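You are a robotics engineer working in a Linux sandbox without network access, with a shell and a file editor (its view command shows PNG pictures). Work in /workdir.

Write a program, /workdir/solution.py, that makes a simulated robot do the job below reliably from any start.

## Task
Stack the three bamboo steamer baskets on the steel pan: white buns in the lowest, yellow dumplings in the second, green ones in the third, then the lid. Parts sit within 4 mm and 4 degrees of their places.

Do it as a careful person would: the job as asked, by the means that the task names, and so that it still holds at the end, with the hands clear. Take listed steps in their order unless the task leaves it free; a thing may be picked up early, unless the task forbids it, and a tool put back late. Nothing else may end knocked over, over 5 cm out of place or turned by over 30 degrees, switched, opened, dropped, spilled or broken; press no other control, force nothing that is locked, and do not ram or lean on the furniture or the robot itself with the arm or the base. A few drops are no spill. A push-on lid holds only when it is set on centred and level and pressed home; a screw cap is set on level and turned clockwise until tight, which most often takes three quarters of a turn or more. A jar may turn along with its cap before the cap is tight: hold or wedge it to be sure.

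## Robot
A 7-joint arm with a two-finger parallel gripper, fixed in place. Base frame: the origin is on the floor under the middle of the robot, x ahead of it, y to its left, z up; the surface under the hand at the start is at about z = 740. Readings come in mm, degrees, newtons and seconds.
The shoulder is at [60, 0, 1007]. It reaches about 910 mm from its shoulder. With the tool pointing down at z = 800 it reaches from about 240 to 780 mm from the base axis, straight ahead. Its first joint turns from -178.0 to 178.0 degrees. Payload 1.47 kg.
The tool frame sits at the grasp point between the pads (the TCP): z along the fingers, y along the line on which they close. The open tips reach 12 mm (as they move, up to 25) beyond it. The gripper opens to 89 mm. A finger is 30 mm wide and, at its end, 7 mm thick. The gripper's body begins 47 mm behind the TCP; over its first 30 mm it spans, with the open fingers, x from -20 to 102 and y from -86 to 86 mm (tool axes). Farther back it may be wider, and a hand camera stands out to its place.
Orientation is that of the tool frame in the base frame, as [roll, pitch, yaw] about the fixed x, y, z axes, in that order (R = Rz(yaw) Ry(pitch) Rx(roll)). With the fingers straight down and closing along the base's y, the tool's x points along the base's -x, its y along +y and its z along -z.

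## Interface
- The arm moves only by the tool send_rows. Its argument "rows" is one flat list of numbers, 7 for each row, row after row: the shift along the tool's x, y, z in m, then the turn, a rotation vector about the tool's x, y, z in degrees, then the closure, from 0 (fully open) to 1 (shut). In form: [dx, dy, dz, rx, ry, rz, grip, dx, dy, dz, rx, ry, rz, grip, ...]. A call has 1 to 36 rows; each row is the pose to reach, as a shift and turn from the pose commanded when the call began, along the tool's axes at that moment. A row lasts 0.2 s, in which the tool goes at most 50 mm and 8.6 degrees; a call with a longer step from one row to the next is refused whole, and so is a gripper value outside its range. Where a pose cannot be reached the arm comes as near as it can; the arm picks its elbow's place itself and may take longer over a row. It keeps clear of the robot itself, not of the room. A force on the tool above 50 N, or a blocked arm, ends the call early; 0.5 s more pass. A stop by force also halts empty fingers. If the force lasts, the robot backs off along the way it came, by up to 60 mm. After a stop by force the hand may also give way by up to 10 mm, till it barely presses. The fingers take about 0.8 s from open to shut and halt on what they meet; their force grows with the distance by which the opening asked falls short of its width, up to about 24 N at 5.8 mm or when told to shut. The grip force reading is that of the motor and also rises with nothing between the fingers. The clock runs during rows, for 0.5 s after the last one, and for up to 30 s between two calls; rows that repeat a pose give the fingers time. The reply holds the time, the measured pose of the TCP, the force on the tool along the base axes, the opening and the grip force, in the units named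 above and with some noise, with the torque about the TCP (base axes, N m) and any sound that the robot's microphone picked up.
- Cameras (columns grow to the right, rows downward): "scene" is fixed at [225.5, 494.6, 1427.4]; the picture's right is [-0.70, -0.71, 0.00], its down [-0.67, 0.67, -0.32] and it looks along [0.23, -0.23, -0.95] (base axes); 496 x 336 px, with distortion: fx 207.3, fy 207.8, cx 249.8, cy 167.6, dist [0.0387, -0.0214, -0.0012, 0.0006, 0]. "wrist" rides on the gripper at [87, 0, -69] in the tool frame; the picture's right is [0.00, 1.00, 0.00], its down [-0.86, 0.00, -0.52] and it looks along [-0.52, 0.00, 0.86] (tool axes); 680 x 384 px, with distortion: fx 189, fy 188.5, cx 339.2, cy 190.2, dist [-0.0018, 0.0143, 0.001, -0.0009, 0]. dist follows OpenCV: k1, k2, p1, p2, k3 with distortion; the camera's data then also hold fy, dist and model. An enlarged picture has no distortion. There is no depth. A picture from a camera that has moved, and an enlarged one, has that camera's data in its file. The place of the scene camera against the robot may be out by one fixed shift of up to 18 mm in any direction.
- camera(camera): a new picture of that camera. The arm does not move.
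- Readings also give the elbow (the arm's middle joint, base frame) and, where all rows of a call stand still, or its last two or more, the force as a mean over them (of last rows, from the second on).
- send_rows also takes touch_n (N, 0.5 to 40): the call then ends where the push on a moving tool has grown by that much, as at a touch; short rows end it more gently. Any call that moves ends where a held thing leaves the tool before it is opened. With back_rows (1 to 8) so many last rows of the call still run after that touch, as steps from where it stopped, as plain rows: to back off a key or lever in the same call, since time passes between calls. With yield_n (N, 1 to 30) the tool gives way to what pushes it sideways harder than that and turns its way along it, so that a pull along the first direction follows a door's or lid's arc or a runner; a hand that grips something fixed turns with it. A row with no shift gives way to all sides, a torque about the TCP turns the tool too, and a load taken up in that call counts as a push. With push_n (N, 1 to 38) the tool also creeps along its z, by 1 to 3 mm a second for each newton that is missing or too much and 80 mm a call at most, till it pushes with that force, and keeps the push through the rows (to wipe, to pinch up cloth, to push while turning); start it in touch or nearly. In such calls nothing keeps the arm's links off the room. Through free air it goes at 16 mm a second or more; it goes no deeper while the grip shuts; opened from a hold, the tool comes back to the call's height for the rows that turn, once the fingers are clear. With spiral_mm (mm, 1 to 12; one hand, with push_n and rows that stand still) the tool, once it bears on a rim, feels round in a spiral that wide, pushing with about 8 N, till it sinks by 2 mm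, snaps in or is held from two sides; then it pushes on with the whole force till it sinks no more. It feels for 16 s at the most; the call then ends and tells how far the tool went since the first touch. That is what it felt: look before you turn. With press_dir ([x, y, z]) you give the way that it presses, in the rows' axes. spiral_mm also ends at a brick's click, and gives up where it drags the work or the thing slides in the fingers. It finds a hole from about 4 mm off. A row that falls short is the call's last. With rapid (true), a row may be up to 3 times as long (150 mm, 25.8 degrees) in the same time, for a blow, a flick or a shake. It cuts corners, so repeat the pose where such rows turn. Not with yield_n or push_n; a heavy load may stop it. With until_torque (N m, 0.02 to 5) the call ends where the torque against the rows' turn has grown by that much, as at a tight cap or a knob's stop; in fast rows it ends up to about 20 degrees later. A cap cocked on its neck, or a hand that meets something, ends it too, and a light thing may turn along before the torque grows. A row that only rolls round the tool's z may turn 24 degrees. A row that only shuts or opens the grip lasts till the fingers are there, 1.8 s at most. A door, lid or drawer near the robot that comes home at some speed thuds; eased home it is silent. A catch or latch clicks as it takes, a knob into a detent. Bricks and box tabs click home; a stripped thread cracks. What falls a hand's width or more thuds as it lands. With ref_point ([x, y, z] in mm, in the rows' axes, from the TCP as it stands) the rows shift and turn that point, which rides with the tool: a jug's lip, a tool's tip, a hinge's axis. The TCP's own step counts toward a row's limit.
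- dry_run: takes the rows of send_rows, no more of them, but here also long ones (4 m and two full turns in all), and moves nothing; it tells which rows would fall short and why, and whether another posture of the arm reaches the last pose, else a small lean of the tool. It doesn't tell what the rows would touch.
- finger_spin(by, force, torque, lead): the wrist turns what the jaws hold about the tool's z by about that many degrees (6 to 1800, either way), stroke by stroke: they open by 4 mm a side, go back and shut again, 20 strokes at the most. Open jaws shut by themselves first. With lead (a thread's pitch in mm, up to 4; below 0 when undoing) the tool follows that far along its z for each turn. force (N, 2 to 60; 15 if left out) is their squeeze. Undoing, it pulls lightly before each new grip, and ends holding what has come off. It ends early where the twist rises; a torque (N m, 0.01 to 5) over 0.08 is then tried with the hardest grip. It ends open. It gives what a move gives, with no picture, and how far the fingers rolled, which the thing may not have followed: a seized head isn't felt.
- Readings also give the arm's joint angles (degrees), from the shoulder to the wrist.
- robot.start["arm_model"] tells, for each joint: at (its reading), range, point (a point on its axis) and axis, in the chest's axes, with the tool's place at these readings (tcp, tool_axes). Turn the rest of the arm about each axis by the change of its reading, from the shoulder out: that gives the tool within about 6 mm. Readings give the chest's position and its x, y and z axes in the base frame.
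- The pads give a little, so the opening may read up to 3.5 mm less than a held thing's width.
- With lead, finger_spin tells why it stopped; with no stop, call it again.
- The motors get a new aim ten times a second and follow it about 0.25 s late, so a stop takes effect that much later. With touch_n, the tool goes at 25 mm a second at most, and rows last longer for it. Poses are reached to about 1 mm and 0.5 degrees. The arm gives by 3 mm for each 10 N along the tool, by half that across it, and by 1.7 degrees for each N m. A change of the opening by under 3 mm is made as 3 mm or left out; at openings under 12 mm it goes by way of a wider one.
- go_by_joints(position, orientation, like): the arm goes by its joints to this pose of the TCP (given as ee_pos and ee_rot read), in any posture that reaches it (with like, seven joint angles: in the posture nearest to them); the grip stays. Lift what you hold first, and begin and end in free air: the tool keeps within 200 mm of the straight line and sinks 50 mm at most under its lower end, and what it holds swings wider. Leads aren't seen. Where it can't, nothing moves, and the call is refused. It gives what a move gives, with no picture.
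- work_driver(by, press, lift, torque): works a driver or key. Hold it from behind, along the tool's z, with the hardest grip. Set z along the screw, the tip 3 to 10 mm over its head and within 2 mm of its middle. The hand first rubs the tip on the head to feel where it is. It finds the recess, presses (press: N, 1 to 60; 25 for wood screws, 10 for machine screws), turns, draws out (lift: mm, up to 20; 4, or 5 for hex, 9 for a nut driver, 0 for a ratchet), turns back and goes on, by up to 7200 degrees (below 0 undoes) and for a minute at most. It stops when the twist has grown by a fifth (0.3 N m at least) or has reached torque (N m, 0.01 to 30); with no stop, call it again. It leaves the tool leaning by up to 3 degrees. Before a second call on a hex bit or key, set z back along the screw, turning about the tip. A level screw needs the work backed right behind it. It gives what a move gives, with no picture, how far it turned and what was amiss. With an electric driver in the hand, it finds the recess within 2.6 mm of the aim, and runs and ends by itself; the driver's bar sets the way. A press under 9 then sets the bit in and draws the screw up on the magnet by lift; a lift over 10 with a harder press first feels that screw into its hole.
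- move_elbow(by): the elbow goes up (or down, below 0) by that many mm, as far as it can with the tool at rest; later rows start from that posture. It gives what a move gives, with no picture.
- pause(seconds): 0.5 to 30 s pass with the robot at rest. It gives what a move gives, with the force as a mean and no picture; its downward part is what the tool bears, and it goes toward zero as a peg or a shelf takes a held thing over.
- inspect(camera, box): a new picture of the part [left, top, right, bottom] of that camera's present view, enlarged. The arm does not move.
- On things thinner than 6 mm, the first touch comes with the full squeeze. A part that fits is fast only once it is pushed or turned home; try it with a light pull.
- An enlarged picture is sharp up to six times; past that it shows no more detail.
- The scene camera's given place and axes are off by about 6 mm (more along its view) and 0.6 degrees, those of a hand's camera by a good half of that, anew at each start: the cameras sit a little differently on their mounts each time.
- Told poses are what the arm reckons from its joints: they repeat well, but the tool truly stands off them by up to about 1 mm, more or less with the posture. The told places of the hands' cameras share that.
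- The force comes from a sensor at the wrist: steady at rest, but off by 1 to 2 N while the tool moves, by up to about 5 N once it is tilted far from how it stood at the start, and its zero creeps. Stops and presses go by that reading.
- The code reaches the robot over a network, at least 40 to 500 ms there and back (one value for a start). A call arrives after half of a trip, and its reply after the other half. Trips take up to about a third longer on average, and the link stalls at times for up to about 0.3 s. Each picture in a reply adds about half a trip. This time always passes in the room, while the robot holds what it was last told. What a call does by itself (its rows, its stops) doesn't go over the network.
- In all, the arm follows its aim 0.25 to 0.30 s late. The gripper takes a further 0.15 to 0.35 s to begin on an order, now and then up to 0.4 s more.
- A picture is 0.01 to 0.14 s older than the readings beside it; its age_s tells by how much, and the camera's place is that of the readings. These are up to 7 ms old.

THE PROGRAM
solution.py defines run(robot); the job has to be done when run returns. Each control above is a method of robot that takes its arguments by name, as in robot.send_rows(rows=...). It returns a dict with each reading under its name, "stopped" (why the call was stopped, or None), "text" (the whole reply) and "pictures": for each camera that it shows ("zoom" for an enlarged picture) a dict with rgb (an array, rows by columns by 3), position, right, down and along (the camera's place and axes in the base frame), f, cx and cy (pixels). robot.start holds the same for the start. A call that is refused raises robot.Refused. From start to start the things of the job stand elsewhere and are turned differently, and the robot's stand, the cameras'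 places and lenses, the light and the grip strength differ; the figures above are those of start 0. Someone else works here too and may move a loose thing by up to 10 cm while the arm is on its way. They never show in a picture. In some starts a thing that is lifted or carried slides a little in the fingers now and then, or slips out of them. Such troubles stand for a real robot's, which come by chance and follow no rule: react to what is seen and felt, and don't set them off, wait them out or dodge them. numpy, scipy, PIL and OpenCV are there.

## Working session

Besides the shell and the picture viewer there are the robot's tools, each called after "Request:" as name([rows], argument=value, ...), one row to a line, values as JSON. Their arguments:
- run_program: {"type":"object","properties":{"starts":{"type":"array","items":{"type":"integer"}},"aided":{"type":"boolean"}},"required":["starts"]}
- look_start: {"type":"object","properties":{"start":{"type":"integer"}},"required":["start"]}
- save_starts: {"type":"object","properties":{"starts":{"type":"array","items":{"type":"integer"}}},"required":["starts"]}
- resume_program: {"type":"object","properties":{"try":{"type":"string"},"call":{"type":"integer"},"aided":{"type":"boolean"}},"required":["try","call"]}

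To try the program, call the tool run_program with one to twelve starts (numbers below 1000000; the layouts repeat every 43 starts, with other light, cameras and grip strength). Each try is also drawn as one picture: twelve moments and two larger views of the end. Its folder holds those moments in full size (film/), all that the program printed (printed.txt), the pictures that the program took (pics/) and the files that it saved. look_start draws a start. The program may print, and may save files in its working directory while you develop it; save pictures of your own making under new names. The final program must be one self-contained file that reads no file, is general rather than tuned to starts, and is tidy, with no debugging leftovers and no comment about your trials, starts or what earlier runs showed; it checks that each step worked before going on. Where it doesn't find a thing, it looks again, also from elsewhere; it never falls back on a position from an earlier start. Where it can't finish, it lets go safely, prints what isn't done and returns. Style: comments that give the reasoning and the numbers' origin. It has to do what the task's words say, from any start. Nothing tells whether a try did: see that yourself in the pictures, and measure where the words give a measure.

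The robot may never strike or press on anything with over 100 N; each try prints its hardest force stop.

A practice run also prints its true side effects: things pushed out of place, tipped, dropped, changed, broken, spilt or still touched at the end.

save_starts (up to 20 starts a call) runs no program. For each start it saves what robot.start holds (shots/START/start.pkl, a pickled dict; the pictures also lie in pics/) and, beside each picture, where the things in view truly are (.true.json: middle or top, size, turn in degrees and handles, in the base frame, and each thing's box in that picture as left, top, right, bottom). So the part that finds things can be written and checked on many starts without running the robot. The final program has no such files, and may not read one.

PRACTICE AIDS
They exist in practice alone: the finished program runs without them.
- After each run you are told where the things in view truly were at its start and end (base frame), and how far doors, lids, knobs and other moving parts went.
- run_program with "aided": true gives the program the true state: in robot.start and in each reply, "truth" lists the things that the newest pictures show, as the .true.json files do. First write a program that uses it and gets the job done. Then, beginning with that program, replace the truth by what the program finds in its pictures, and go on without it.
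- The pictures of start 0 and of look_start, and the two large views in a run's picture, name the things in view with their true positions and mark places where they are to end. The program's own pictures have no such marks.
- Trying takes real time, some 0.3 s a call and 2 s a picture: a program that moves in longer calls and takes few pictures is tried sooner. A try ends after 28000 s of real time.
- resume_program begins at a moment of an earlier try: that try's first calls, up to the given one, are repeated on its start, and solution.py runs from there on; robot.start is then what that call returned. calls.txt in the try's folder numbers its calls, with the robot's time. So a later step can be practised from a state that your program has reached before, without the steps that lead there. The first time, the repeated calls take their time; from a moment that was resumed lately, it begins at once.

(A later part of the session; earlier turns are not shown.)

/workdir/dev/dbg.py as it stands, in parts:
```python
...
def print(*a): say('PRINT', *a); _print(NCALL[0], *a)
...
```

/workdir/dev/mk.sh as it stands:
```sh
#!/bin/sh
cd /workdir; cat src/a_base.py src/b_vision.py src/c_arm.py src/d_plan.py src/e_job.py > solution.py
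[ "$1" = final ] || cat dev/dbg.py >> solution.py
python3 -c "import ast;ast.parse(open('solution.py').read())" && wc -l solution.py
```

```bash
cd /workdir && ls runs | tail -30; d=$(ls -d runs/*070*132* 2>/dev/null); echo $d; ls $d; sed -n 1,45p $d/calls.txt | cut -c1-220; cat $d/printed.txt | head -30
```

```text
068_start114
068_start115
068_start116
068_start117
068_start118
068_start119
068_start120
069_start121
069_start122
069_start123
069_start124
069_start125
069_start126
069_start127
069_start128
069_start129
069_start130
069_start131
070_start132
070_start133
070_start134
070_start135
070_start136
070_start137
070_start138
070_start139
070_start140
070_start141
070_start142
071_start132
runs/070_start132
calls.txt
film
film.png
pics
printed.txt
solution.py
1 4.2 s send_rows
2 4.7 s camera
3 5.5 s inspect
4 6.5 s inspect
5 7.0 s inspect
6 8.0 s inspect
7 8.6 s inspect
8 13.4 s send_rows
9 17.2 s send_rows
10 17.6 s inspect
11 22.9 s send_rows
12 23.3 s inspect
13 28.7 s send_rows
14 29.1 s inspect
15 34.5 s send_rows
16 34.9 s inspect
17 37.7 s send_rows
18 38.1 s inspect
19 42.2 s send_rows
20 42.6 s camera
21 43.9 s inspect
22 44.8 s inspect
23 45.5 s inspect
24 48.9 s send_rows
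25 56.1 s send_rows
26 58.7 s send_rows
27 63.4 s send_rows
28 63.8 s inspect
29 69.2 s send_rows
30 69.7 s inspect
31 75.0 s send_rows
32 75.4 s inspect
33 80.8 s send_rows
34 81.3 s inspect
35 84.1 s send_rows
36 84.5 s inspect
37 88.7 s send_rows
38 89.1 s camera
39 90.0 s inspect
40 93.8 s send_rows
41 94.2 s inspect
42 98.0 s send_rows
43 98.4 s inspect
44 101.6 s send_rows
45 102.0 s inspect
white bun: it did not show in the fingers; trying again
Done: the steamer is stacked and closed.
```

```bash
cd /workdir && cat > solution.py <<'EOF'
def run(robot):
    r = robot.camera(camera="scene")
    print(r["time_s"] if "time_s" in r else None, r["ee_pos"], r["force"])
    t = r.get("truth")
    items = t if isinstance(t, list) else sum((v if isinstance(v, list) else [v] for v in t.values()), [])
    for it in items:
        s = str(it)
        if "pan" in s.lower():
            print(s[:260])
EOF
```

```text
(no output)
```

Request:
resume_program(try="070_start132", call=26, aided=true)

```text
start 132: the program crashed; ended at 60 s after 1 calls; force stops 0; side effects: none; picture: runs/072_start132/film.png
truly, at the start (base frame, mm): steel steamer pan middle [525.0, 419.0, 767.0], turned -7.0 degrees; bamboo basket middle [510.0, 165.0, 768.0], turned -49.0 degrees; pork bun middle [328.0, 645.0, 759.0], turned -53.0 degrees; pork bun middle [418.0, 560.0, 759.0], turned -41.0 degrees; pork bun middle [344.0, 571.0, 759.0], turned -29.0 degrees; bamboo basket middle [663.0, 288.0, 768.0], turned -20.0 degrees; open dumpling middle [273.0, 587.0, 760.0], turned -53.0 degrees; open dumpling middle [363.0, 502.0, 760.0], turned -41.0 degrees; open dumpling middle [227.0, 541.0, 760.0], turned -29.0 degrees; open dumpling middle [293.0, 518.0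, 760.0], turned -17.0 degrees; bamboo basket middle [704.0, 107.0, 768.0], turned 5.0 degrees; crescent dumpling middle [306.0, 452.0, 758.0], turned -53.0 degrees; crescent dumpling middle [193.0, 478.0, 758.0], turned -41.0 degrees; crescent dumpling middle [252.0, 417.0, 758.0], turned -29.0 degrees; woven steamer lid middle [382.0, 309.0, 766.0], turned 136.0 degrees; blue dim sum tray middle [301.0, 526.0, 746.0], turned -43.0 degrees
truly, at the end (base frame, mm): steel steamer pan middle [542.0, 443.0, 767.0], turned -5.0 degrees; bamboo basket middle [510.0, 165.0, 768.0], turned -49.0 degrees; pork bun middle [328.0, 645.0, 759.0], turned -53.0 degrees; pork bun middle [418.0, 560.0, 759.0], turned -41.0 degrees; pork bun middle [344.0, 571.0, 759.0], turned -29.0 degrees; bamboo basket middle [663.0, 288.0, 768.0], turned -20.0 degrees; open dumpling middle [273.0, 587.0, 760.0], turned -53.0 degrees; open dumpling middle [363.0, 502.0, 760.0], turned -41.0 degrees; open dumpling middle [227.0, 541.0, 760.0], turned -29.0 degrees; open dumpling middle [293.0, 518.0, 760.0], turned -17.0 degrees; bamboo basket middle [704.0, 107.0, 768.0], turned 5.0 degrees; crescent dumpling middle [306.0, 452.0, 758.0], turned -53.0 degrees; crescent dumpling middle [193.0, 478.0, 758.0], turned -41.0 degrees; crescent dumpling middle [252.0, 417.0, 758.0], turned -29.0 degrees; woven steamer lid middle [382.0, 309.0, 766.0], turned 136.0 degrees; blue dim sum tray middle [301.0, 526.0, 746.0], turned -43.0 degrees
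Traceback (most recent call last):
  File "solution.py", line 3, in run
    print(r["time_s"] if "time_s" in r else None, r["ee_pos"], r["force"])
                                                  ~^^^^^^^^^^
KeyError: 'ee_pos'
```

```bash
cd /workdir && grep -n '\["' src/c_arm.py | head -12; cat > solution.py <<'EOF'
def run(robot):
    r = robot.camera(camera="scene")
    print(robot.start["text"][:700])
EOF
```

```text
17:        self.shoulder = start["chest position"] + np.dot(start["arm_model"]["point"][0], start["chest axes"])
24:        self.reply, self.gap = reply, reply["finger_gap"]
25:        told = pose(*reply["ee_pos"], reply["ee_rot"][2], -reply["ee_rot"][1], reply["ee_rot"][0])
27:        if aim is not None and not reply["stopped"] and self.distance_to(aim) < 3:
53:        joints = self.reply["joint angles"]
62:                                              orientation=[float(x) for x in start["ee_rot"]],
63:                                              like=[float(x) for x in start["joint angles"]]))
67:        ends, joint = np.array([numbers(self.at), numbers(goal)]), self.reply["joint angles"][6]
81:        return self.reply["stopped"]
102:                raise Again(self.reply["stopped"])
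106:        unloaded = self.reply["force"][2]
115:            if short < 2.5 or self.reply["force"][2] > unloaded + 1.2:
```

Request:
resume_program(try="070_start132", call=24, aided=true)

```text
start 132: the program ran to its end; ended at 50 s after 1 calls; force stops 0; side effects: none; picture: runs/073_start132/film.png
truly, at the start (base frame, mm): steel steamer pan middle [525.0, 419.0, 767.0], turned -7.0 degrees; bamboo basket middle [510.0, 165.0, 768.0], turned -49.0 degrees; pork bun middle [328.0, 645.0, 759.0], turned -53.0 degrees; pork bun middle [418.0, 560.0, 759.0], turned -41.0 degrees; pork bun middle [344.0, 571.0, 759.0], turned -29.0 degrees; bamboo basket middle [663.0, 288.0, 768.0], turned -20.0 degrees; open dumpling middle [273.0, 587.0, 760.0], turned -53.0 degrees; open dumpling middle [363.0, 502.0, 760.0], turned -41.0 degrees; open dumpling middle [227.0, 541.0, 760.0], turned -29.0 degrees; open dumpling middle [293.0, 518.0, 760.0], turned -17.0 degrees; bamboo basket middle [704.0, 107.0, 768.0], turned 5.0 degrees; crescent dumpling middle [306.0, 452.0, 758.0], turned -53.0 degrees; crescent dumpling middle [193.0, 478.0, 758.0], turned -41.0 degrees; crescent dumpling middle [252.0, 417.0, 758.0], turned -29.0 degrees; woven steamer lid middle [382.0, 309.0, 766.0], turned 136.0 degrees; blue dim sum tray middle [301.0, 526.0, 746.0], turned -43.0 degrees
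truly, at the end (base frame, mm): steel steamer pan middle [542.0, 443.0, 767.0], turned -5.0 degrees; bamboo basket middle [510.0, 165.0, 768.0], turned -49.0 degrees; pork bun middle [328.0, 645.0, 759.0], turned -53.0 degrees; pork bun middle [418.0, 560.0, 759.0], turned -41.0 degrees; pork bun middle [344.0, 571.0, 759.0], turned -29.0 degrees; bamboo basket middle [663.0, 288.0, 768.0], turned -20.0 degrees; open dumpling middle [273.0, 587.0, 760.0], turned -53.0 degrees; open dumpling middle [363.0, 502.0, 760.0], turned -41.0 degrees; open dumpling middle [227.0, 541.0, 760.0], turned -29.0 degrees; open dumpling middle [293.0, 518.0, 760.0], turned -17.0 degrees; bamboo basket middle [704.0, 107.0, 768.0], turned 5.0 degrees; crescent dumpling middle [306.0, 452.0, 758.0], turned -53.0 degrees; crescent dumpling middle [193.0, 478.0, 758.0], turned -41.0 degrees; crescent dumpling middle [252.0, 417.0, 758.0], turned -29.0 degrees; woven steamer lid middle [382.0, 309.0, 766.0], turned 136.0 degrees; blue dim sum tray middle [301.0, 526.0, 746.0], turned -43.0 degrees
time_s: 48.9
ee_pos: [394.1, 413.8, 827.5]
ee_rot: [180.0, -0.1, 51.0]
force: [-0.1, -0.1, -0.1]
wrist_torque: [0.01, 0.0, -0.01]
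finger_gap: 27.3
grasp_force: 0.1
joint angles: [39.3, 22.2, 12.7, 112.9, -6.7, 45.4, 4.7]
elbow: [175.1, 108.9, 1259.1]
joints allow a turn about the tool's z of: [210.0, -210.0]
chest position: [0.1, 0.2, 1007.0]
chest axes: [[1.0, 0.0, 0.0], [0.0, 1.0, 0.0], [0.0, 0.0, 1.0]]
```

Request:
resume_program(try="070_start132", call=25, aided=true)

```text
start 132: the program ran to its end; ended at 57 s after 1 calls; force stops 0; side effects: none; picture: runs/074_start132/film.png
truly, at the start (base frame, mm): steel steamer pan middle [525.0, 419.0, 767.0], turned -7.0 degrees; bamboo basket middle [510.0, 165.0, 768.0], turned -49.0 degrees; pork bun middle [328.0, 645.0, 759.0], turned -53.0 degrees; pork bun middle [418.0, 560.0, 759.0], turned -41.0 degrees; pork bun middle [344.0, 571.0, 759.0], turned -29.0 degrees; bamboo basket middle [663.0, 288.0, 768.0], turned -20.0 degrees; open dumpling middle [273.0, 587.0, 760.0], turned -53.0 degrees; open dumpling middle [363.0, 502.0, 760.0], turned -41.0 degrees; open dumpling middle [227.0, 541.0, 760.0], turned -29.0 degrees; open dumpling middle [293.0, 518.0, 760.0], turned -17.0 degrees; bamboo basket middle [704.0, 107.0, 768.0], turned 5.0 degrees; crescent dumpling middle [306.0, 452.0, 758.0], turned -53.0 degrees; crescent dumpling middle [193.0, 478.0, 758.0], turned -41.0 degrees; crescent dumpling middle [252.0, 417.0, 758.0], turned -29.0 degrees; woven steamer lid middle [382.0, 309.0, 766.0], turned 136.0 degrees; blue dim sum tray middle [301.0, 526.0, 746.0], turned -43.0 degrees
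truly, at the end (base frame, mm): steel steamer pan middle [542.0, 443.0, 767.0], turned -5.0 degrees; bamboo basket middle [510.0, 165.0, 768.0], turned -49.0 degrees; pork bun middle [328.0, 645.0, 759.0], turned -53.0 degrees; pork bun middle [418.0, 560.0, 759.0], turned -41.0 degrees; pork bun middle [344.0, 571.0, 759.0], turned -29.0 degrees; bamboo basket middle [663.0, 288.0, 768.0], turned -20.0 degrees; open dumpling middle [273.0, 587.0, 760.0], turned -53.0 degrees; open dumpling middle [363.0, 502.0, 760.0], turned -41.0 degrees; open dumpling middle [227.0, 541.0, 760.0], turned -29.0 degrees; open dumpling middle [293.0, 518.0, 760.0], turned -17.0 degrees; bamboo basket middle [704.0, 107.0, 768.0], turned 5.0 degrees; crescent dumpling middle [306.0, 452.0, 758.0], turned -53.0 degrees; crescent dumpling middle [193.0, 478.0, 758.0], turned -41.0 degrees; crescent dumpling middle [252.0, 417.0, 758.0], turned -29.0 degrees; woven steamer lid middle [382.0, 309.0, 766.0], turned 136.0 degrees; blue dim sum tray middle [301.0, 526.0, 746.0], turned -43.0 degrees
time_s: 56.1
ee_pos: [395.0, 413.7, 764.8]
ee_rot: [180.0, -0.1, 51.0]
force: [-0.2, -0.4, 0.4]
wrist_torque: [0.04, -0.01, 0.0]
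finger_gap: 27.3
grasp_force: 0.1
joint angles: [40.1, 29.4, 11.3, 114.0, -9.2, 37.3, 6.3]
elbow: [198.1, 129.9, 1237.1]
joints allow a turn about the tool's z of: [210.0, -210.0]
chest position: [0.1, 0.2, 1007.0]
chest axes: [[1.0, 0.0, 0.0], [0.0, 1.0, 0.0], [0.0, 0.0, 1.0]]
stopped in row 32: the force on the tool changed by as much as was asked; the commanded pose now lies on the row's line, as far along as the tool got
```

Request:
resume_program(try="070_start132", call=23, aided=true)

```text
start 132: the program ran to its end; ended at 46 s after 1 calls; force stops 0; side effects: none; picture: runs/075_start132/film.png
truly, at the start (base frame, mm): steel steamer pan middle [525.0, 419.0, 767.0], turned -7.0 degrees; bamboo basket middle [510.0, 165.0, 768.0], turned -49.0 degrees; pork bun middle [328.0, 645.0, 759.0], turned -53.0 degrees; pork bun middle [418.0, 560.0, 759.0], turned -41.0 degrees; pork bun middle [344.0, 571.0, 759.0], turned -29.0 degrees; bamboo basket middle [663.0, 288.0, 768.0], turned -20.0 degrees; open dumpling middle [273.0, 587.0, 760.0], turned -53.0 degrees; open dumpling middle [363.0, 502.0, 760.0], turned -41.0 degrees; open dumpling middle [227.0, 541.0, 760.0], turned -29.0 degrees; open dumpling middle [293.0, 518.0, 760.0], turned -17.0 degrees; bamboo basket middle [704.0, 107.0, 768.0], turned 5.0 degrees; crescent dumpling middle [306.0, 452.0, 758.0], turned -53.0 degrees; crescent dumpling middle [193.0, 478.0, 758.0], turned -41.0 degrees; crescent dumpling middle [252.0, 417.0, 758.0], turned -29.0 degrees; woven steamer lid middle [382.0, 309.0, 766.0], turned 136.0 degrees; blue dim sum tray middle [301.0, 526.0, 746.0], turned -43.0 degrees
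truly, at the end (base frame, mm): steel steamer pan middle [525.0, 419.0, 767.0], turned -7.0 degrees; bamboo basket middle [510.0, 165.0, 768.0], turned -49.0 degrees; pork bun middle [328.0, 645.0, 759.0], turned -53.0 degrees; pork bun middle [418.0, 560.0, 759.0], turned -41.0 degrees; pork bun middle [344.0, 571.0, 759.0], turned -29.0 degrees; bamboo basket middle [663.0, 288.0, 768.0], turned -20.0 degrees; open dumpling middle [273.0, 587.0, 760.0], turned -53.0 degrees; open dumpling middle [363.0, 502.0, 760.0], turned -41.0 degrees; open dumpling middle [227.0, 541.0, 760.0], turned -29.0 degrees; open dumpling middle [293.0, 518.0, 760.0], turned -17.0 degrees; bamboo basket middle [704.0, 107.0, 768.0], turned 5.0 degrees; crescent dumpling middle [306.0, 452.0, 758.0], turned -53.0 degrees; crescent dumpling middle [193.0, 478.0, 758.0], turned -41.0 degrees; crescent dumpling middle [252.0, 417.0, 758.0], turned -29.0 degrees; woven steamer lid middle [382.0, 309.0, 766.0], turned 136.0 degrees; dim sum leaflet middle [649.0, 634.0, 873.0], turned -43.0 degrees
2.45 times; it has an f, cx and cy of its own
```

```bash
cd /workdir && sed -n 1,80p src/a_base.py; grep -n "def feel_counter\|def touch_counter\|def .*counter" src/*.py
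```

```text
"""Build the dim sum steamer: pan, basket, buns, basket, yellow dumplings, basket, green dumplings, lid.

Everything is found with the wrist camera, which is first calibrated on the spot. Each thing is
looked at again right before it is gripped and after it is set down, and is gripped anew if it
does not sit as the leaflet draws it. Lengths are in mm and angles in degrees.

A pose is a 4x4 matrix with z up. A thing's origin is the middle of its foot. The hand's origin
is the TCP, with x towards the wrist camera and y along the line on which the fingers close.
"""
from contextlib import suppress
from dataclasses import dataclass

import cv2
import numpy as np
from scipy.ndimage import gaussian_filter1d
from scipy.optimize import least_squares
from scipy.spatial import ConvexHull
from scipy.spatial.transform import Rotation


class Trouble(Exception):
    """The job cannot be finished."""


    """A step did not work out: look again and repeat it."""


# ---------------------------------------------------------------- geometry

def pose(x=0.0, y=0.0, z=0.0, yaw=0.0, lean=0.0, roll=0.0):
    """Poses from numbers or arrays. A positive lean raises the +x side, a positive roll the +y side."""
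    x, y, z, yaw, lean, roll = np.broadcast_arrays(x, y, z, yaw, lean, roll)
    angles = np.stack([yaw, -lean, roll], -1).reshape(-1, 3)
    out = np.zeros(x.shape + (4, 4))
    out[..., :3, :3] = Rotation.from_euler("ZYX", angles, degrees=True).as_matrix().reshape(x.shape + (3, 3))
    out[..., 3] = np.stack([x, y, z, np.ones(x.shape)], -1)
    return out


def numbers(at):
    """x, y, z, yaw, lean and roll of one pose."""
    yaw, pitch, roll = Rotation.from_matrix(at[:3, :3]).as_euler("ZYX", degrees=True)
    return np.array([*at[:3, 3], yaw, -pitch, roll])


def moved(at, points):
    """Points of a pose's own frame in the base frame (for many poses: one set for each)."""
    return points @ np.swapaxes(at[..., :3, :3], -1, -2) + at[..., None, :3, 3]


def raised(at, by):
    return pose(z=by) @ at


def heading_of(vector):
    return np.degrees(np.arctan2(vector[..., 1], vector[..., 0]))


def yaw_of(at):
    return heading_of(at[..., :3, 0])


def tilt_of(at):
    return np.degrees(np.arccos(np.clip(at[..., 2, 2], -1, 1)))


def apart(a, b):
    """Level distance between two poses."""
    return np.linalg.norm(a[..., :2, 3] - b[..., :2, 3], axis=-1)


def wrap(angle, period=360):
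    return (angle + period / 2) % period - period / 2


def unit(angle):
    """Level unit vectors at these headings."""
    a = np.radians(angle)
    return np.stack([np.cos(a), np.sin(a), np.zeros_like(a)], -1)
src/e_job.py:246:    def feel_counter(self):
```

```bash
cd /workdir && sh dev/mk.sh final && cmp solution.py dev/final_v31.py && echo same
```

```text
1799 solution.py
same
```

Request:
run_program(starts=[2143,3144,4145,5146,6147,7148,8149,9150,10151,11152])

```text
start 2143: the program ran to its end; ended at 700 s after 349 calls; force stops 0; side effects: none; picture: runs/076_start2143/film.png
truly, at the start (base frame, mm): steel steamer pan middle [419.0, 454.0, 767.0], turned -7.0 degrees; bamboo basket middle [403.0, 198.0, 768.0], turned -47.0 degrees; pork bun middle [238.0, 665.0, 759.0], turned -70.0 degrees; pork bun middle [300.0, 557.0, 759.0], turned -58.0 degrees; pork bun middle [232.0, 590.0, 759.0], turned -46.0 degrees; bamboo basket middle [556.0, 323.0, 768.0], turned -20.0 degrees; open dumpling middle [169.0, 626.0, 760.0], turned -70.0 degrees; open dumpling middle [230.0, 518.0, 760.0], turned -58.0 degrees; open dumpling middle [111.0, 595.0, 760.0], turned -46.0 degrees; open dumpling middle [167.0, 553.0, 760.0], turned -34.0 degrees; bamboo basket middle [588.0, 150.0, 768.0], turned 5.0 degrees; crescent dumpling middle [160.0, 486.0, 758.0], turned -70.0 degrees; crescent dumpling middle [61.0, 544.0, 758.0], turned -58.0 degrees; crescent dumpling middle [99.0, 468.0, 758.0], turned -46.0 degrees; woven steamer lid middle [286.0, 317.0, 766.0], turned 134.0 degrees; red gift box right front ear middle [-117.0, 685.0, 741.0], turned to -0.0 degrees (shut 90.0, open 0.0)
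truly, at the end (base frame, mm): steel steamer pan middle [419.0, 454.0, 767.0], turned -7.0 degrees; woven steamer lid middle [419.0, 455.0, 959.0], turned 172.0 degrees; dim sum leaflet middle [594.0, 605.0, 873.0], turned -47.0 degrees; blue dim sum tray middle [178.0, 559.0, 746.0], turned -60.0 degrees
truly, parts that move: red gift box right front ear turns from 90 (shut) to 0 (open) degrees: -0 at the start, -0 to -0 on the way, -0 at the end
Done: the steamer is stacked and closed.

start 3144: the program ran to its end; ended at 709 s after 360 calls; force stops 0; side effects: none; picture: runs/076_start3144/film.png
truly, at the start (base frame, mm): steel steamer pan middle [419.0, 383.0, 767.0], turned -7.0 degrees; bamboo basket middle [422.0, 139.0, 768.0], turned -45.0 degrees; pork bun middle [216.0, 635.0, 759.0], turned -53.0 degrees; pork bun middle [307.0, 551.0, 759.0], turned -41.0 degrees; pork bun middle [232.0, 562.0, 759.0], turned -29.0 degrees; bamboo basket middle [556.0, 252.0, 768.0], turned -20.0 degrees; open dumpling middle [162.0, 576.0, 760.0], turned -53.0 degrees; open dumpling middle [253.0, 492.0, 760.0], turned -41.0 degrees; open dumpling middle [116.0, 530.0, 760.0], turned -29.0 degrees; open dumpling middle [182.0, 507.0, 760.0], turned -17.0 degrees; bamboo basket middle [625.0, 29.0, 768.0], turned 135.0 degrees; crescent dumpling middle [196.0, 441.0, 758.0], turned -53.0 degrees; crescent dumpling middle [83.0, 466.0, 758.0], turned -41.0 degrees; crescent dumpling middle [143.0, 405.0, 758.0], turned -29.0 degrees; woven steamer lid middle [259.0, 292.0, 766.0], turned 136.0 degrees; dim sum leaflet middle [566.0, 568.0, 873.0], turned -47.0 degrees
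truly, at the end (base frame, mm): steel steamer pan middle [419.0, 383.0, 767.0], turned -7.0 degrees; bamboo basket middle [419.0, 383.0, 912.0], turned -7.0 degrees; bamboo basket middle [419.0, 382.0, 863.0], turned -6.0 degrees; bamboo basket middle [418.0, 384.0, 814.0], turned 173.0 degrees; woven steamer lid middle [418.0, 383.0, 959.0], turned 173.0 degrees; dim sum leaflet middle [566.0, 568.0, 873.0], turned -47.0 degrees; blue dim sum tray middle [190.0, 516.0, 746.0], turned -43.0 degrees
white bun: it is no longer where it was; trying again
Done: the steamer is stacked and closed.

start 4145: the program ran to its end; ended at 738 s after 369 calls; force stops 0; side effects: none; picture: runs/076_start4145/film.png
truly, at the start (base frame, mm): steel steamer pan middle [454.0, 348.0, 767.0], turned -7.0 degrees; bamboo basket middle [467.0, 74.0, 768.0], turned -32.0 degrees; pork bun middle [251.0, 596.0, 759.0], turned -41.0 degrees; pork bun middle [358.0, 532.0, 759.0], turned -29.0 degrees; pork bun middle [283.0, 527.0, 759.0], turned -17.0 degrees; bamboo basket middle [605.0, 232.0, 768.0], turned -26.0 degrees; open dumpling middle [210.0, 527.0, 760.0], turned -41.0 degrees; open dumpling middle [317.0, 464.0, 760.0], turned -29.0 degrees; open dumpling middle [176.0, 472.0, 760.0], turned -17.0 degrees; open dumpling middle [245.0, 463.0, 760.0], turned -5.0 degrees; bamboo basket middle [713.0, 70.0, 768.0], turned -37.0 degrees; crescent dumpling middle [272.0, 402.0, 758.0], turned -41.0 degrees; crescent dumpling middle [157.0, 403.0, 758.0], turned -29.0 degrees; crescent dumpling middle [228.0, 356.0, 758.0], turned -17.0 degrees; woven steamer lid middle [331.0, 220.0, 766.0], turned 134.0 degrees
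truly, at the end (base frame, mm): steel steamer pan middle [454.0, 348.0, 767.0], turned -7.0 degrees; bamboo basket middle [454.0, 348.0, 912.0], turned -7.0 degrees; bamboo basket middle [454.0, 348.0, 863.0], turned -7.0 degrees; bamboo basket middle [454.0, 348.0, 814.0], turned -7.0 degrees; woven steamer lid middle [455.0, 348.0, 959.0], turned 172.0 degrees; blue dim sum tray middle [251.0, 474.0, 746.0], turned -31.0 degrees; dim sum leaflet middle [652.0, 500.0, 873.0], turned -43.0 degrees
Done: the steamer is stacked and closed.

start 5146: the program ran to its end; ended at 829 s after 377 calls; force stops 0; side effects: none; picture: runs/076_start5146/film.png
truly, at the start (base frame, mm): steel steamer pan middle [489.0, 454.0, 767.0], turned -7.0 degrees; bamboo basket middle [506.0, 181.0, 768.0], turned -46.0 degrees; pork bun middle [287.0, 701.0, 759.0], turned -43.0 degrees; pork bun middle [391.0, 634.0, 759.0], turned -31.0 degrees; pork bun middle [315.0, 631.0, 759.0], turned -19.0 degrees; bamboo basket middle [627.0, 323.0, 768.0], turned -20.0 degrees; open dumpling middle [243.0, 634.0, 760.0], turned -43.0 degrees; open dumpling middle [348.0, 567.0, 760.0], turned -31.0 degrees; open dumpling middle [206.0, 580.0, 760.0], turned -19.0 degrees; open dumpling middle [275.0, 569.0, 760.0], turned -7.0 degrees; bamboo basket middle [725.0, 142.0, 768.0], turned 50.0 degrees; crescent dumpling middle [300.0, 506.0, 758.0], turned -43.0 degrees; crescent dumpling middle [185.0, 512.0, 758.0], turned -31.0 degrees; crescent dumpling middle [254.0, 462.0, 758.0], turned -19.0 degrees; woven steamer lid middle [360.0, 318.0, 766.0], turned 132.0 degrees; blue dim sum tray middle [282.0, 579.0, 746.0], turned -33.0 degrees
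truly, at the end (base frame, mm): steel steamer pan middle [489.0, 454.0, 767.0], turned -7.0 degrees; bamboo basket middle [489.0, 455.0, 912.0], turned -8.0 degrees; bamboo basket middle [489.0, 454.0, 863.0], turned -6.0 degrees; bamboo basket middle [489.0, 454.0, 814.0], turned -6.0 degrees; woven steamer lid middle [489.0, 454.0, 959.0], turned 174.0 degrees; dim sum leaflet middle [688.0, 596.0, 873.0], turned -44.0 degrees; blue dim sum tray middle [282.0, 579.0, 746.0], turned -33.0 degrees
Done: the steamer is stacked and closed.

start 6147: the program ran to its end; ended at 698 s after 357 calls; force stops 0; side effects: none; picture: runs/076_start6147/film.png
truly, at the start (base frame, mm): steel steamer pan middle [525.0, 419.0, 767.0], turned -7.0 degrees; bamboo basket middle [528.0, 175.0, 768.0], turned -45.0 degrees; pork bun middle [368.0, 662.0, 759.0], turned -66.0 degrees; pork bun middle [438.0, 559.0, 759.0], turned -54.0 degrees; pork bun middle [368.0, 587.0, 759.0], turned -42.0 degrees; bamboo basket middle [663.0, 288.0, 768.0], turned -20.0 degrees; open dumpling middle [302.0, 617.0, 760.0], turned -66.0 degrees; open dumpling middle [372.0, 514.0, 760.0], turned -54.0 degrees; open dumpling middle [247.0, 582.0, 760.0], turned -42.0 degrees; open dumpling middle [306.0, 545.0, 760.0], turned -30.0 degrees; bamboo basket middle [702.0, 103.0, 768.0], turned 6.0 degrees; crescent dumpling middle [305.0, 478.0, 758.0], turned -66.0 degrees; crescent dumpling middle [201.0, 528.0, 758.0], turned -54.0 degrees; crescent dumpling middle [245.0, 455.0, 758.0], turned -42.0 degrees; woven steamer lid middle [385.0, 297.0, 766.0], turned 128.0 degrees; blue dim sum tray middle [316.0, 552.0, 746.0], turned -56.0 degrees
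truly, at the end (base frame, mm): steel steamer pan middle [525.0, 419.0, 767.0], turned -7.0 degrees; bamboo basket middle [525.0, 419.0, 912.0], turned -8.0 degrees; bamboo basket middle [526.0, 417.0, 814.0], turned -7.0 degrees; bamboo basket middle [526.0, 418.0, 863.0], turned -9.0 degrees; woven steamer lid middle [526.0, 419.0, 959.0], turned 172.0 degrees; dim sum leaflet middle [685.0, 606.0, 873.0], turned -41.0 degrees; blue dim sum tray middle [316.0, 552.0, 746.0], turned -56.0 degrees
Done: the steamer is stacked and closed.

start 7148: the program ran to its end; ended at 913 s after 414 calls; force stops 0; side effects: none; picture: runs/076_start7148/film.png
truly, at the start (base frame, mm): steel steamer pan middle [454.0, 489.0, 767.0], turned -7.0 degrees; bamboo basket middle [442.0, 242.0, 768.0], turned -43.0 degrees; pork bun middle [236.0, 734.0, 759.0], turned -41.0 degrees; pork bun middle [342.0, 670.0, 759.0], turned -29.0 degrees; pork bun middle [266.0, 665.0, 759.0], turned -17.0 degrees; bamboo basket middle [607.0, 372.0, 768.0], turned -19.0 degrees; open dumpling middle [194.0, 665.0, 760.0], turned -41.0 degrees; open dumpling middle [301.0, 601.0, 760.0], turned -29.0 degrees; open dumpling middle [159.0, 611.0, 760.0], turned -17.0 degrees; open dumpling middle [228.0, 602.0, 760.0], turned -5.0 degrees; bamboo basket middle [687.0, 187.0, 768.0], turned -135.0 degrees; crescent dumpling middle [255.0, 540.0, 758.0], turned -41.0 degrees; crescent dumpling middle [140.0, 542.0, 758.0], turned -29.0 degrees; crescent dumpling middle [211.0, 494.0, 758.0], turned -17.0 degrees; woven steamer lid middle [317.0, 352.0, 766.0], turned 135.0 degrees; red gift box right front ear middle [-82.0, 720.0, 741.0], turned to -0.0 degrees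 (shut 90.0, open 0.0)
truly, at the end (base frame, mm): steel steamer pan middle [454.0, 489.0, 767.0], turned -7.0 degrees; bamboo basket middle [453.0, 490.0, 912.0], turned -7.0 degrees; bamboo basket middle [454.0, 490.0, 814.0], turned -6.0 degrees; bamboo basket middle [454.0, 490.0, 863.0], turned 173.0 degrees; woven steamer lid middle [454.0, 490.0, 959.0], turned 173.0 degrees; dim sum leaflet middle [679.0, 622.0, 873.0], turned -46.0 degrees; blue dim sum tray middle [234.0, 612.0, 746.0], turned -31.0 degrees
truly, parts that move: red gift box right front ear turns from 90 (shut) to 0 (open) degrees: -0 at the start, -0 to -0 on the way, -0 at the end
green dumpling: it is no longer where it was; trying again
Done: the steamer is stacked and closed.

start 8149: the program ran to its end; ended at 741 s after 370 calls; force stops 0; side effects: none; picture: runs/076_start8149/film.png
truly, at the start (base frame, mm): steel steamer pan middle [383.0, 489.0, 767.0], turned -7.0 degrees; bamboo basket middle [372.0, 239.0, 768.0], turned -46.0 degrees; pork bun middle [148.0, 737.0, 759.0], turned -45.0 degrees; pork bun middle [250.0, 666.0, 759.0], turned -33.0 degrees; pork bun middle [174.0, 666.0, 759.0], turned -21.0 degrees; bamboo basket middle [521.0, 358.0, 768.0], turned -20.0 degrees; open dumpling middle [102.0, 672.0, 760.0], turned -45.0 degrees; open dumpling middle [204.0, 600.0, 760.0], turned -33.0 degrees; open dumpling middle [63.0, 620.0, 760.0], turned -21.0 degrees; open dumpling middle [132.0, 606.0, 760.0], turned -9.0 degrees; bamboo basket middle [509.0, 129.0, 768.0], turned 6.0 degrees; crescent dumpling middle [154.0, 542.0, 758.0], turned -45.0 degrees; crescent dumpling middle [39.0, 552.0, 758.0], turned -33.0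 degrees; crescent dumpling middle [106.0, 500.0, 758.0], turned -21.0 degrees; woven steamer lid middle [243.0, 376.0, 766.0], turned 133.0 degrees; blue dim sum tray middle [139.0, 616.0, 746.0], turned -35.0 degrees
truly, at the end (base frame, mm): steel steamer pan middle [383.0, 489.0, 767.0], turned -7.0 degrees; bamboo basket middle [382.0, 489.0, 912.0], turned -8.0 degrees; bamboo basket middle [383.0, 489.0, 814.0], turned -6.0 degrees; bamboo basket middle [383.0, 490.0, 863.0], turned -7.0 degrees; woven steamer lid middle [383.0, 489.0, 959.0], turned 173.0 degrees; dim sum leaflet middle [553.0, 666.0, 873.0], turned -44.0 degrees; blue dim sum tray middle [139.0, 616.0, 746.0], turned -35.0 degrees
Done: the steamer is stacked and closed.

start 9150: the program ran to its end; ended at 754 s after 345 calls; force stops 0; side effects: none; picture: runs/076_start9150/film.png
truly, at the start (base frame, mm): steel steamer pan middle [560.0, 383.0, 767.0], turned -7.0 degrees; bamboo basket middle [564.0, 139.0, 768.0], turned -45.0 degrees; pork bun middle [392.0, 625.0, 759.0], turned -77.0 degrees; pork bun middle [441.0, 512.0, 759.0], turned -65.0 degrees; pork bun middle [377.0, 552.0, 759.0], turned -53.0 degrees; bamboo basket middle [698.0, 252.0, 768.0], turned -20.0 degrees; open dumpling middle [318.0, 594.0, 760.0], turned -77.0 degrees; open dumpling middle [367.0, 480.0, 760.0], turned -65.0 degrees; open dumpling middle [258.0, 570.0, 760.0], turned -53.0 degrees; open dumpling middle [309.0, 522.0, 760.0], turned -41.0 degrees; bamboo basket middle [740.0, 88.0, 768.0], turned 5.0 degrees; crescent dumpling middle [294.0, 456.0, 758.0], turned -77.0 degrees; crescent dumpling middle [202.0, 525.0, 758.0], turned -65.0 degrees;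 crescent dumpling middle [232.0, 445.0, 758.0], turned -53.0 degrees; woven steamer lid middle [441.0, 243.0, 766.0], turned 134.0 degrees; blue dim sum tray middle [320.0, 527.0, 746.0], turned -67.0 degrees
truly, at the end (base frame, mm): steel steamer pan middle [560.0, 383.0, 767.0], turned -7.0 degrees; bamboo basket middle [560.0, 385.0, 912.0], turned -7.0 degrees; bamboo basket middle [560.0, 383.0, 814.0], turned -7.0 degrees; bamboo basket middle [561.0, 384.0, 863.0], turned -8.0 degrees; woven steamer lid middle [561.0, 384.0, 959.0], turned 172.0 degrees; dim sum leaflet middle [726.0, 560.0, 873.0], turned -50.0 degrees; blue dim sum tray middle [320.0, 527.0, 746.0], turned -67.0 degrees
Done: the steamer is stacked and closed.

start 10151: the program ran to its end; ended at 805 s after 379 calls; force stops 0; side effects: none; picture: runs/076_start10151/film.png
truly, at the start (base frame, mm): steel steamer pan middle [525.0, 419.0, 767.0], turned -7.0 degrees; bamboo basket middle [510.0, 165.0, 768.0], turned -49.0 degrees; pork bun middle [328.0, 645.0, 759.0], turned -53.0 degrees; pork bun middle [418.0, 560.0, 759.0], turned -41.0 degrees; pork bun middle [344.0, 571.0, 759.0], turned -29.0 degrees; bamboo basket middle [663.0, 288.0, 768.0], turned -20.0 degrees; open dumpling middle [273.0, 587.0, 760.0], turned -53.0 degrees; open dumpling middle [363.0, 502.0, 760.0], turned -41.0 degrees; open dumpling middle [227.0, 541.0, 760.0], turned -29.0 degrees; open dumpling middle [293.0, 518.0, 760.0], turned -17.0 degrees; bamboo basket middle [704.0, 107.0, 768.0], turned 5.0 degrees; crescent dumpling middle [306.0, 452.0, 758.0], turned -53.0 degrees; crescent dumpling middle [193.0, 478.0, 758.0], turned -41.0 degrees; crescent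 dumpling middle [252.0, 417.0, 758.0], turned -29.0 degrees; woven steamer lid middle [382.0, 309.0, 766.0], turned 136.0 degrees; red gift box right front ear middle [-11.0, 650.0, 741.0], turned to -0.0 degrees (shut 90.0, open 0.0)
truly, at the end (base frame, mm): steel steamer pan middle [525.0, 419.0, 767.0], turned -7.0 degrees; bamboo basket middle [524.0, 419.0, 912.0], turned -6.0 degrees; bamboo basket middle [525.0, 417.0, 814.0], turned -7.0 degrees; bamboo basket middle [524.0, 419.0, 863.0], turned -7.0 degrees; woven steamer lid middle [524.0, 420.0, 959.0], turned 173.0 degrees; blue dim sum tray middle [301.0, 526.0, 746.0], turned -43.0 degrees; dim sum leaflet middle [649.0, 634.0, 873.0], turned -43.0 degrees
truly, parts that move: red gift box right front ear turns from 90 (shut) to 0 (open) degrees: -0 at the start, -0 to -0 on the way, -0 at the end
Done: the steamer is stacked and closed.

start 11152: the program ran to its end; ended at 900 s after 463 calls; force stops 0; side effects: none; picture: runs/076_start11152/film.png
truly, at the start (base frame, mm): steel steamer pan middle [595.0, 419.0, 767.0], turned -7.0 degrees; bamboo basket middle [588.0, 164.0, 768.0], turned -45.0 degrees; pork bun middle [362.0, 663.0, 759.0], turned -46.0 degrees; pork bun middle [462.0, 590.0, 759.0], turned -34.0 degrees; pork bun middle [387.0, 592.0, 759.0], turned -22.0 degrees; bamboo basket middle [733.0, 288.0, 768.0], turned -20.0 degrees; open dumpling middle [315.0, 599.0, 760.0], turned -46.0 degrees; open dumpling middle [415.0, 526.0, 760.0], turned -34.0 degrees; open dumpling middle [275.0, 547.0, 760.0], turned -22.0 degrees; open dumpling middle [343.0, 532.0, 760.0], turned -10.0 degrees; bamboo basket middle [809.0, 158.0, 768.0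], turned -3.0 degrees; crescent dumpling middle [364.0, 468.0, 758.0], turned -46.0 degrees; crescent dumpling middle [250.0, 480.0, 758.0], turned -34.0 degrees; crescent dumpling middle [316.0, 427.0, 758.0], turned -22.0 degrees; woven steamer lid middle [430.0, 318.0, 766.0], turned 132.0 degrees; red gift box right front ear middle [59.0, 650.0, 741.0], turned to -0.0 degrees (shut 90.0, open 0.0)
truly, at the end (base frame, mm): steel steamer pan middle [595.0, 419.0, 767.0], turned -7.0 degrees; bamboo basket middle [595.0, 419.0, 912.0], turned -7.0 degrees; bamboo basket middle [595.0, 418.0, 863.0], turned -7.0 degrees; bamboo basket middle [594.0, 419.0, 814.0], turned -7.0 degrees; woven steamer lid middle [596.0, 419.0, 959.0], turned 173.0 degrees; dim sum leaflet middle [812.0, 547.0, 873.0], turned -40.0 degrees; blue dim sum tray middle [350.0, 542.0, 746.0], turned -36.0 degrees
truly, parts that move: red gift box right front ear turns from 90 (shut) to 0 (open) degrees: -0 at the start, -0 to -0 on the way, -0 at the end
green dumpling: it did not show in the fingers; trying again
Standing a green dumpling on a free spot first.
Standing a green dumpling on a free spot first.
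Done: the steamer is stacked and closed.
```

```bash
cd /workdir && python dev/fin.py 076 2>&1 | tail -40; cmp solution.py dev/final_v31.py && echo same
```

```text
076_start10151 | call 194 n=3 0.7 2.2 1.2 | call 317 n=4 1.2 0.9 1.1 1.3 | call 413 n=3 2.7/1deg 1.6/1deg 0.2/1deg
076_start11152 | call 193 n=3 0.9 1.1 1.4 | call 314 n=4 0.9 0.9 0.7 1.0 | call 500 n=3 2.5/0deg 1.5/0deg 1.1/1deg
076_start2143 | call 167 n=3 0.6 1.1 0.6 | call 291 n=4 0.8 0.8 1.4 0.7 | call 380 n=3 0.7/0deg 0.6/0deg 1.4/1deg
076_start3144 | call 182 n=3 1.8 0.5 0.8 | call 303 n=4 2.3 1.4 1.0 1.1 | call 393 n=3 0.4/-0deg 0.6/1deg 1.0/1deg
076_start4145 | call 178 n=3 0.1 1.1 0.9 | call 299 n=4 1.3 0.8 0.9 0.4 | call 400 n=3 0.9/-0deg 1.5/1deg 0.7/-1deg
076_start5146 | call 174 n=3 0.7 0.7 0.6 | call 309 n=4 1.3 0.8 1.3 1.7 | call 398 n=3 0.3/-0deg 1.0/1deg 0.8/0deg
076_start6147 | call 177 n=3 0.8 1.1 1.3 | call 300 n=4 1.4 1.2 0.4 1.4 | call 389 n=3 0.6/-1deg 1.2/1deg 2.1/-0deg
076_start7148 | call 241 n=3 1.4 0.6 1.7 | call 354 n=4 0.8 1.2 0.3 0.6 | call 450 n=3 0.7/1deg 0.6/1deg 0.4/0deg
076_start8149 | call 184 n=3 1.7 0.9 0.6 | call 307 n=4 0.3 1.1 1.6 1.9 | call 404 n=3 2.3/1deg 1.9/1deg 1.4/1deg
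076_start9150 | call 167 n=3 0.4 1.1 1.2 | call 289 n=4 0.8 0.8 0.9 1.2 | call 378 n=3 0.4/0deg 1.6/0deg 1.2/1deg
same
```

View /workdir/runs/076_start11152/film.png

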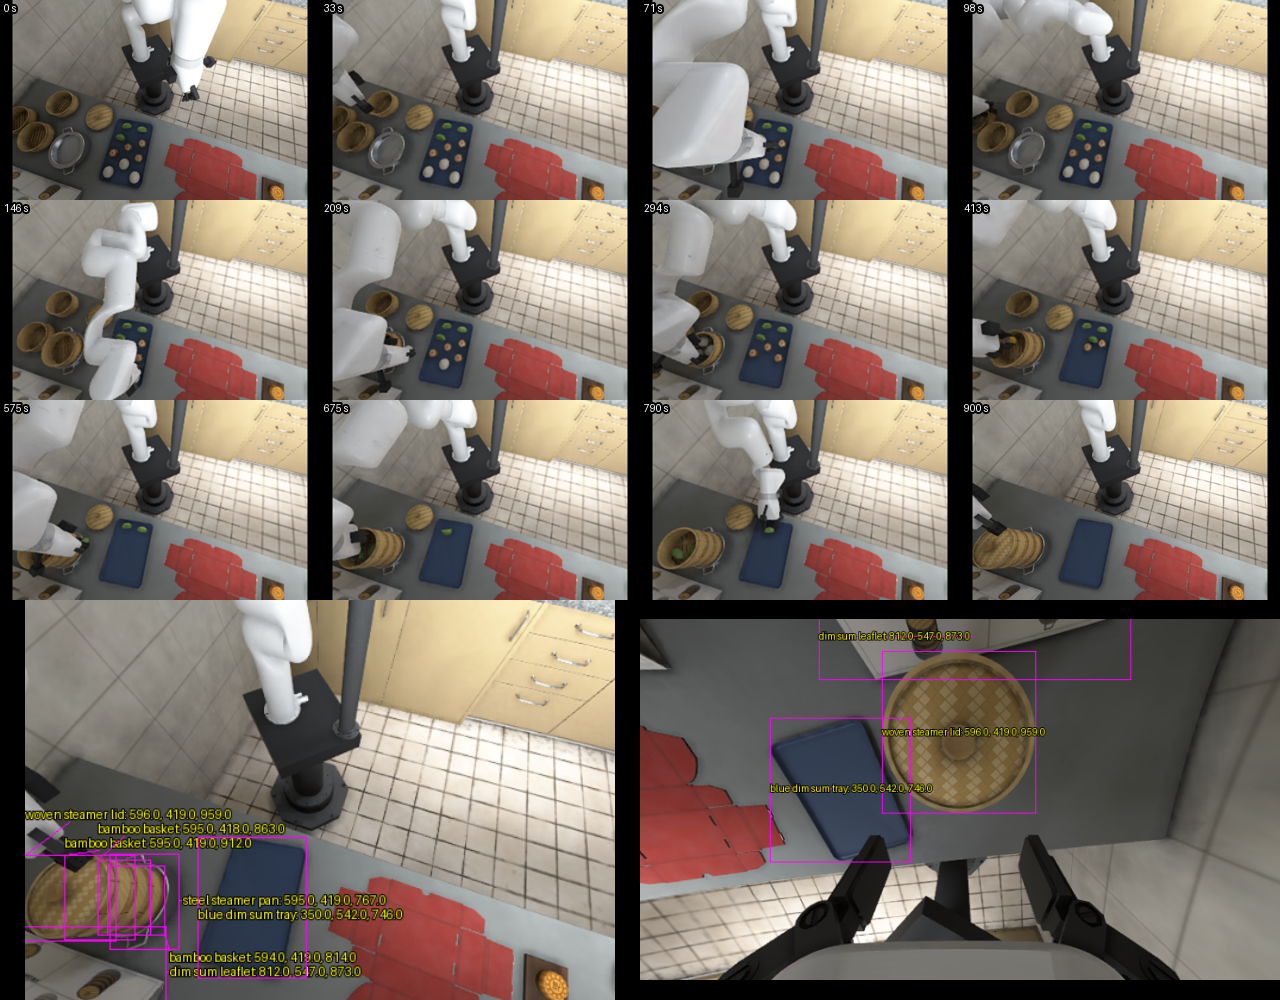

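View /workdir/dev/z.png

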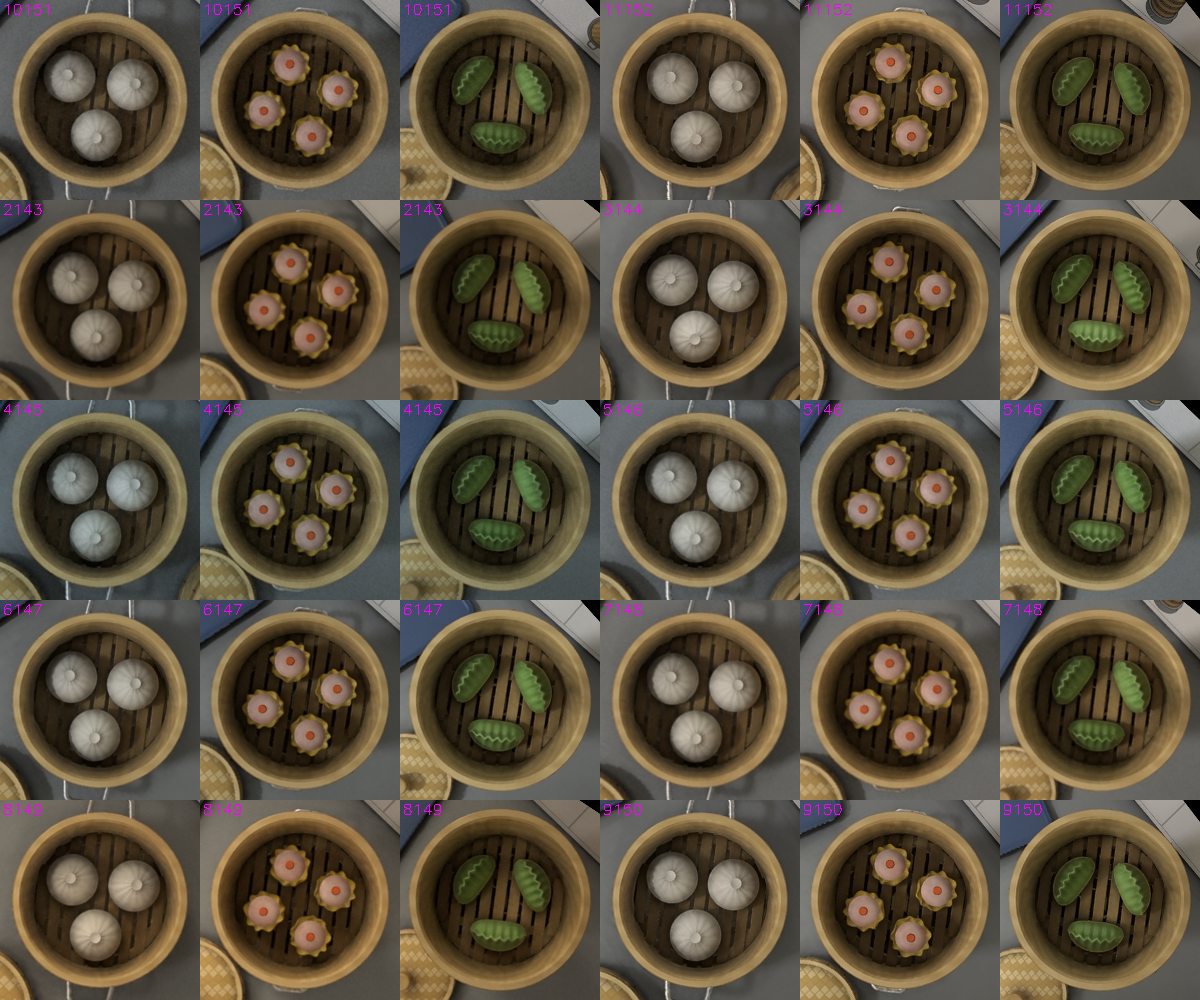

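```bash
cd /workdir && d=runs/076_start11152; awk '$2>=560 && $2<=800' $d/calls.txt | awk '{printf "%s:%s:%s  ", $1,$2,$4} END{print ""}' | fold -w 200; ls $d/pics | grep png | awk -F_ '$1>=330 && $1<=480' | tr '\n' ' '
```

```text
294:562.4:send_rows  295:564.0:send_rows  296:565.0:send_rows  297:566.0:send_rows  298:567.1:send_rows  299:568.1:send_rows  300:569.1:send_rows  301:574.6:send_rows  302:578.8:send_rows  303:578.9:i
nspect  304:579.0:inspect  305:580.6:send_rows  306:587.2:send_rows  307:588.4:send_rows  308:590.4:send_rows  309:594.9:send_rows  310:595.0:inspect  311:598.0:send_rows  312:598.1:inspect  313:603.1
:send_rows  314:603.4:inspect  315:606.5:send_rows  316:611.4:send_rows  317:612.8:send_rows  318:613.8:send_rows  319:614.8:send_rows  320:615.8:send_rows  321:616.9:send_rows  322:617.9:send_rows  3
23:623.6:send_rows  324:623.6:inspect  325:623.8:inspect  326:625.3:send_rows  327:632.1:send_rows  328:633.5:send_rows  329:635.5:send_rows  330:637.4:send_rows  331:637.5:inspect  332:640.6:send_row
s  333:640.7:inspect  334:645.4:send_rows  335:645.5:inspect  336:648.6:send_rows  337:653.4:send_rows  338:654.6:send_rows  339:655.7:send_rows  340:656.7:send_rows  341:657.7:send_rows  342:658.7:se
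nd_rows  343:659.8:send_rows  344:665.0:send_rows  345:665.1:inspect  346:665.2:inspect  347:666.8:send_rows  348:673.6:send_rows  349:675.0:send_rows  350:677.1:send_rows  351:679.1:send_rows  352:68
1.8:send_rows  353:681.8:inspect  354:684.9:send_rows  355:685.0:camera  356:685.4:inspect  357:685.5:inspect  358:687.1:send_rows  359:687.2:inspect  360:690.2:send_rows  361:690.3:inspect  362:692.2
:send_rows  363:692.3:inspect  364:694.2:send_rows  365:694.3:inspect  366:696.2:send_rows  367:696.3:inspect  368:701.0:send_rows  369:707.5:send_rows  370:709.6:send_rows  371:710.7:send_rows  372:7
11.7:send_rows  373:712.7:send_rows  374:713.8:send_rows  375:714.8:send_rows  376:715.9:send_rows  377:722.4:send_rows  378:727.4:send_rows  379:728.6:send_rows  380:730.6:send_rows  381:736.5:send_r
ows  382:737.9:send_rows  383:740.7:go_by_joints  384:745.5:send_rows  385:745.6:camera  386:746.2:inspect  387:749.4:send_rows  388:749.5:inspect  389:751.4:send_rows  390:751.5:inspect  391:753.4:se
nd_rows  392:753.4:inspect  393:755.3:send_rows  394:755.4:inspect  395:760.0:send_rows  396:760.1:inspect  397:763.5:send_rows  398:770.0:send_rows  399:772.0:send_rows  400:773.0:send_rows  401:774.
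1:send_rows  402:775.2:send_rows  403:776.2:send_rows  404:777.2:send_rows  405:778.2:send_rows  406:784.7:send_rows  407:789.8:send_rows  408:791.2:send_rows  409:793.2:send_rows  410:799.4:send_rows
  
331_zoom.png 333_zoom.png 335_zoom.png 337_zoom.png 349_zoom.png 350_zoom.png 356_zoom.png 358_zoom.png 360_zoom.png 371_zoom.png 372_zoom.png 378_zoom.png 381_zoom.png 383_zoom.png 393_zoom.png 394_zoom.png 402_zoom.png 404_wrist.png 405_zoom.png 406_zoom.png 408_zoom.png 410_zoom.png 412_zoom.png 414_zoom.png 416_zoom.png 435_wrist.png 436_zoom.png 439_zoom.png 441_zoom.png 443_zoom.png 445_zoom.png 447_zoom.png 465_wrist.png 466_zoom.png 468_zoom.png 470_zoom.png 472_zoom.png 474_zoom.png 476_zoom.png 478_zoom.png 
```

```bash
cd /workdir && python - <<'EOF'
from PIL import Image, ImageDraw
d='runs/076_start11152/pics/'
names=['383_zoom','393_zoom','394_zoom','402_zoom','404_wrist','406_zoom','408_zoom','410_zoom','435_wrist','436_zoom','439_zoom','465_wrist']
W,H=400,260
im=Image.new('RGB',(4*W,3*H))
for i,n in enumerate(names):
    p=Image.open(d+n+'.png').convert('RGB'); p.thumbnail((W,H))
    ImageDraw.Draw(p).text((3,3),n,fill=(255,0,255))
    im.paste(p,((i%4)*W,(i//4)*H))
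im.save('dev/z2.png')
EOF
```

```text
(no output)
```

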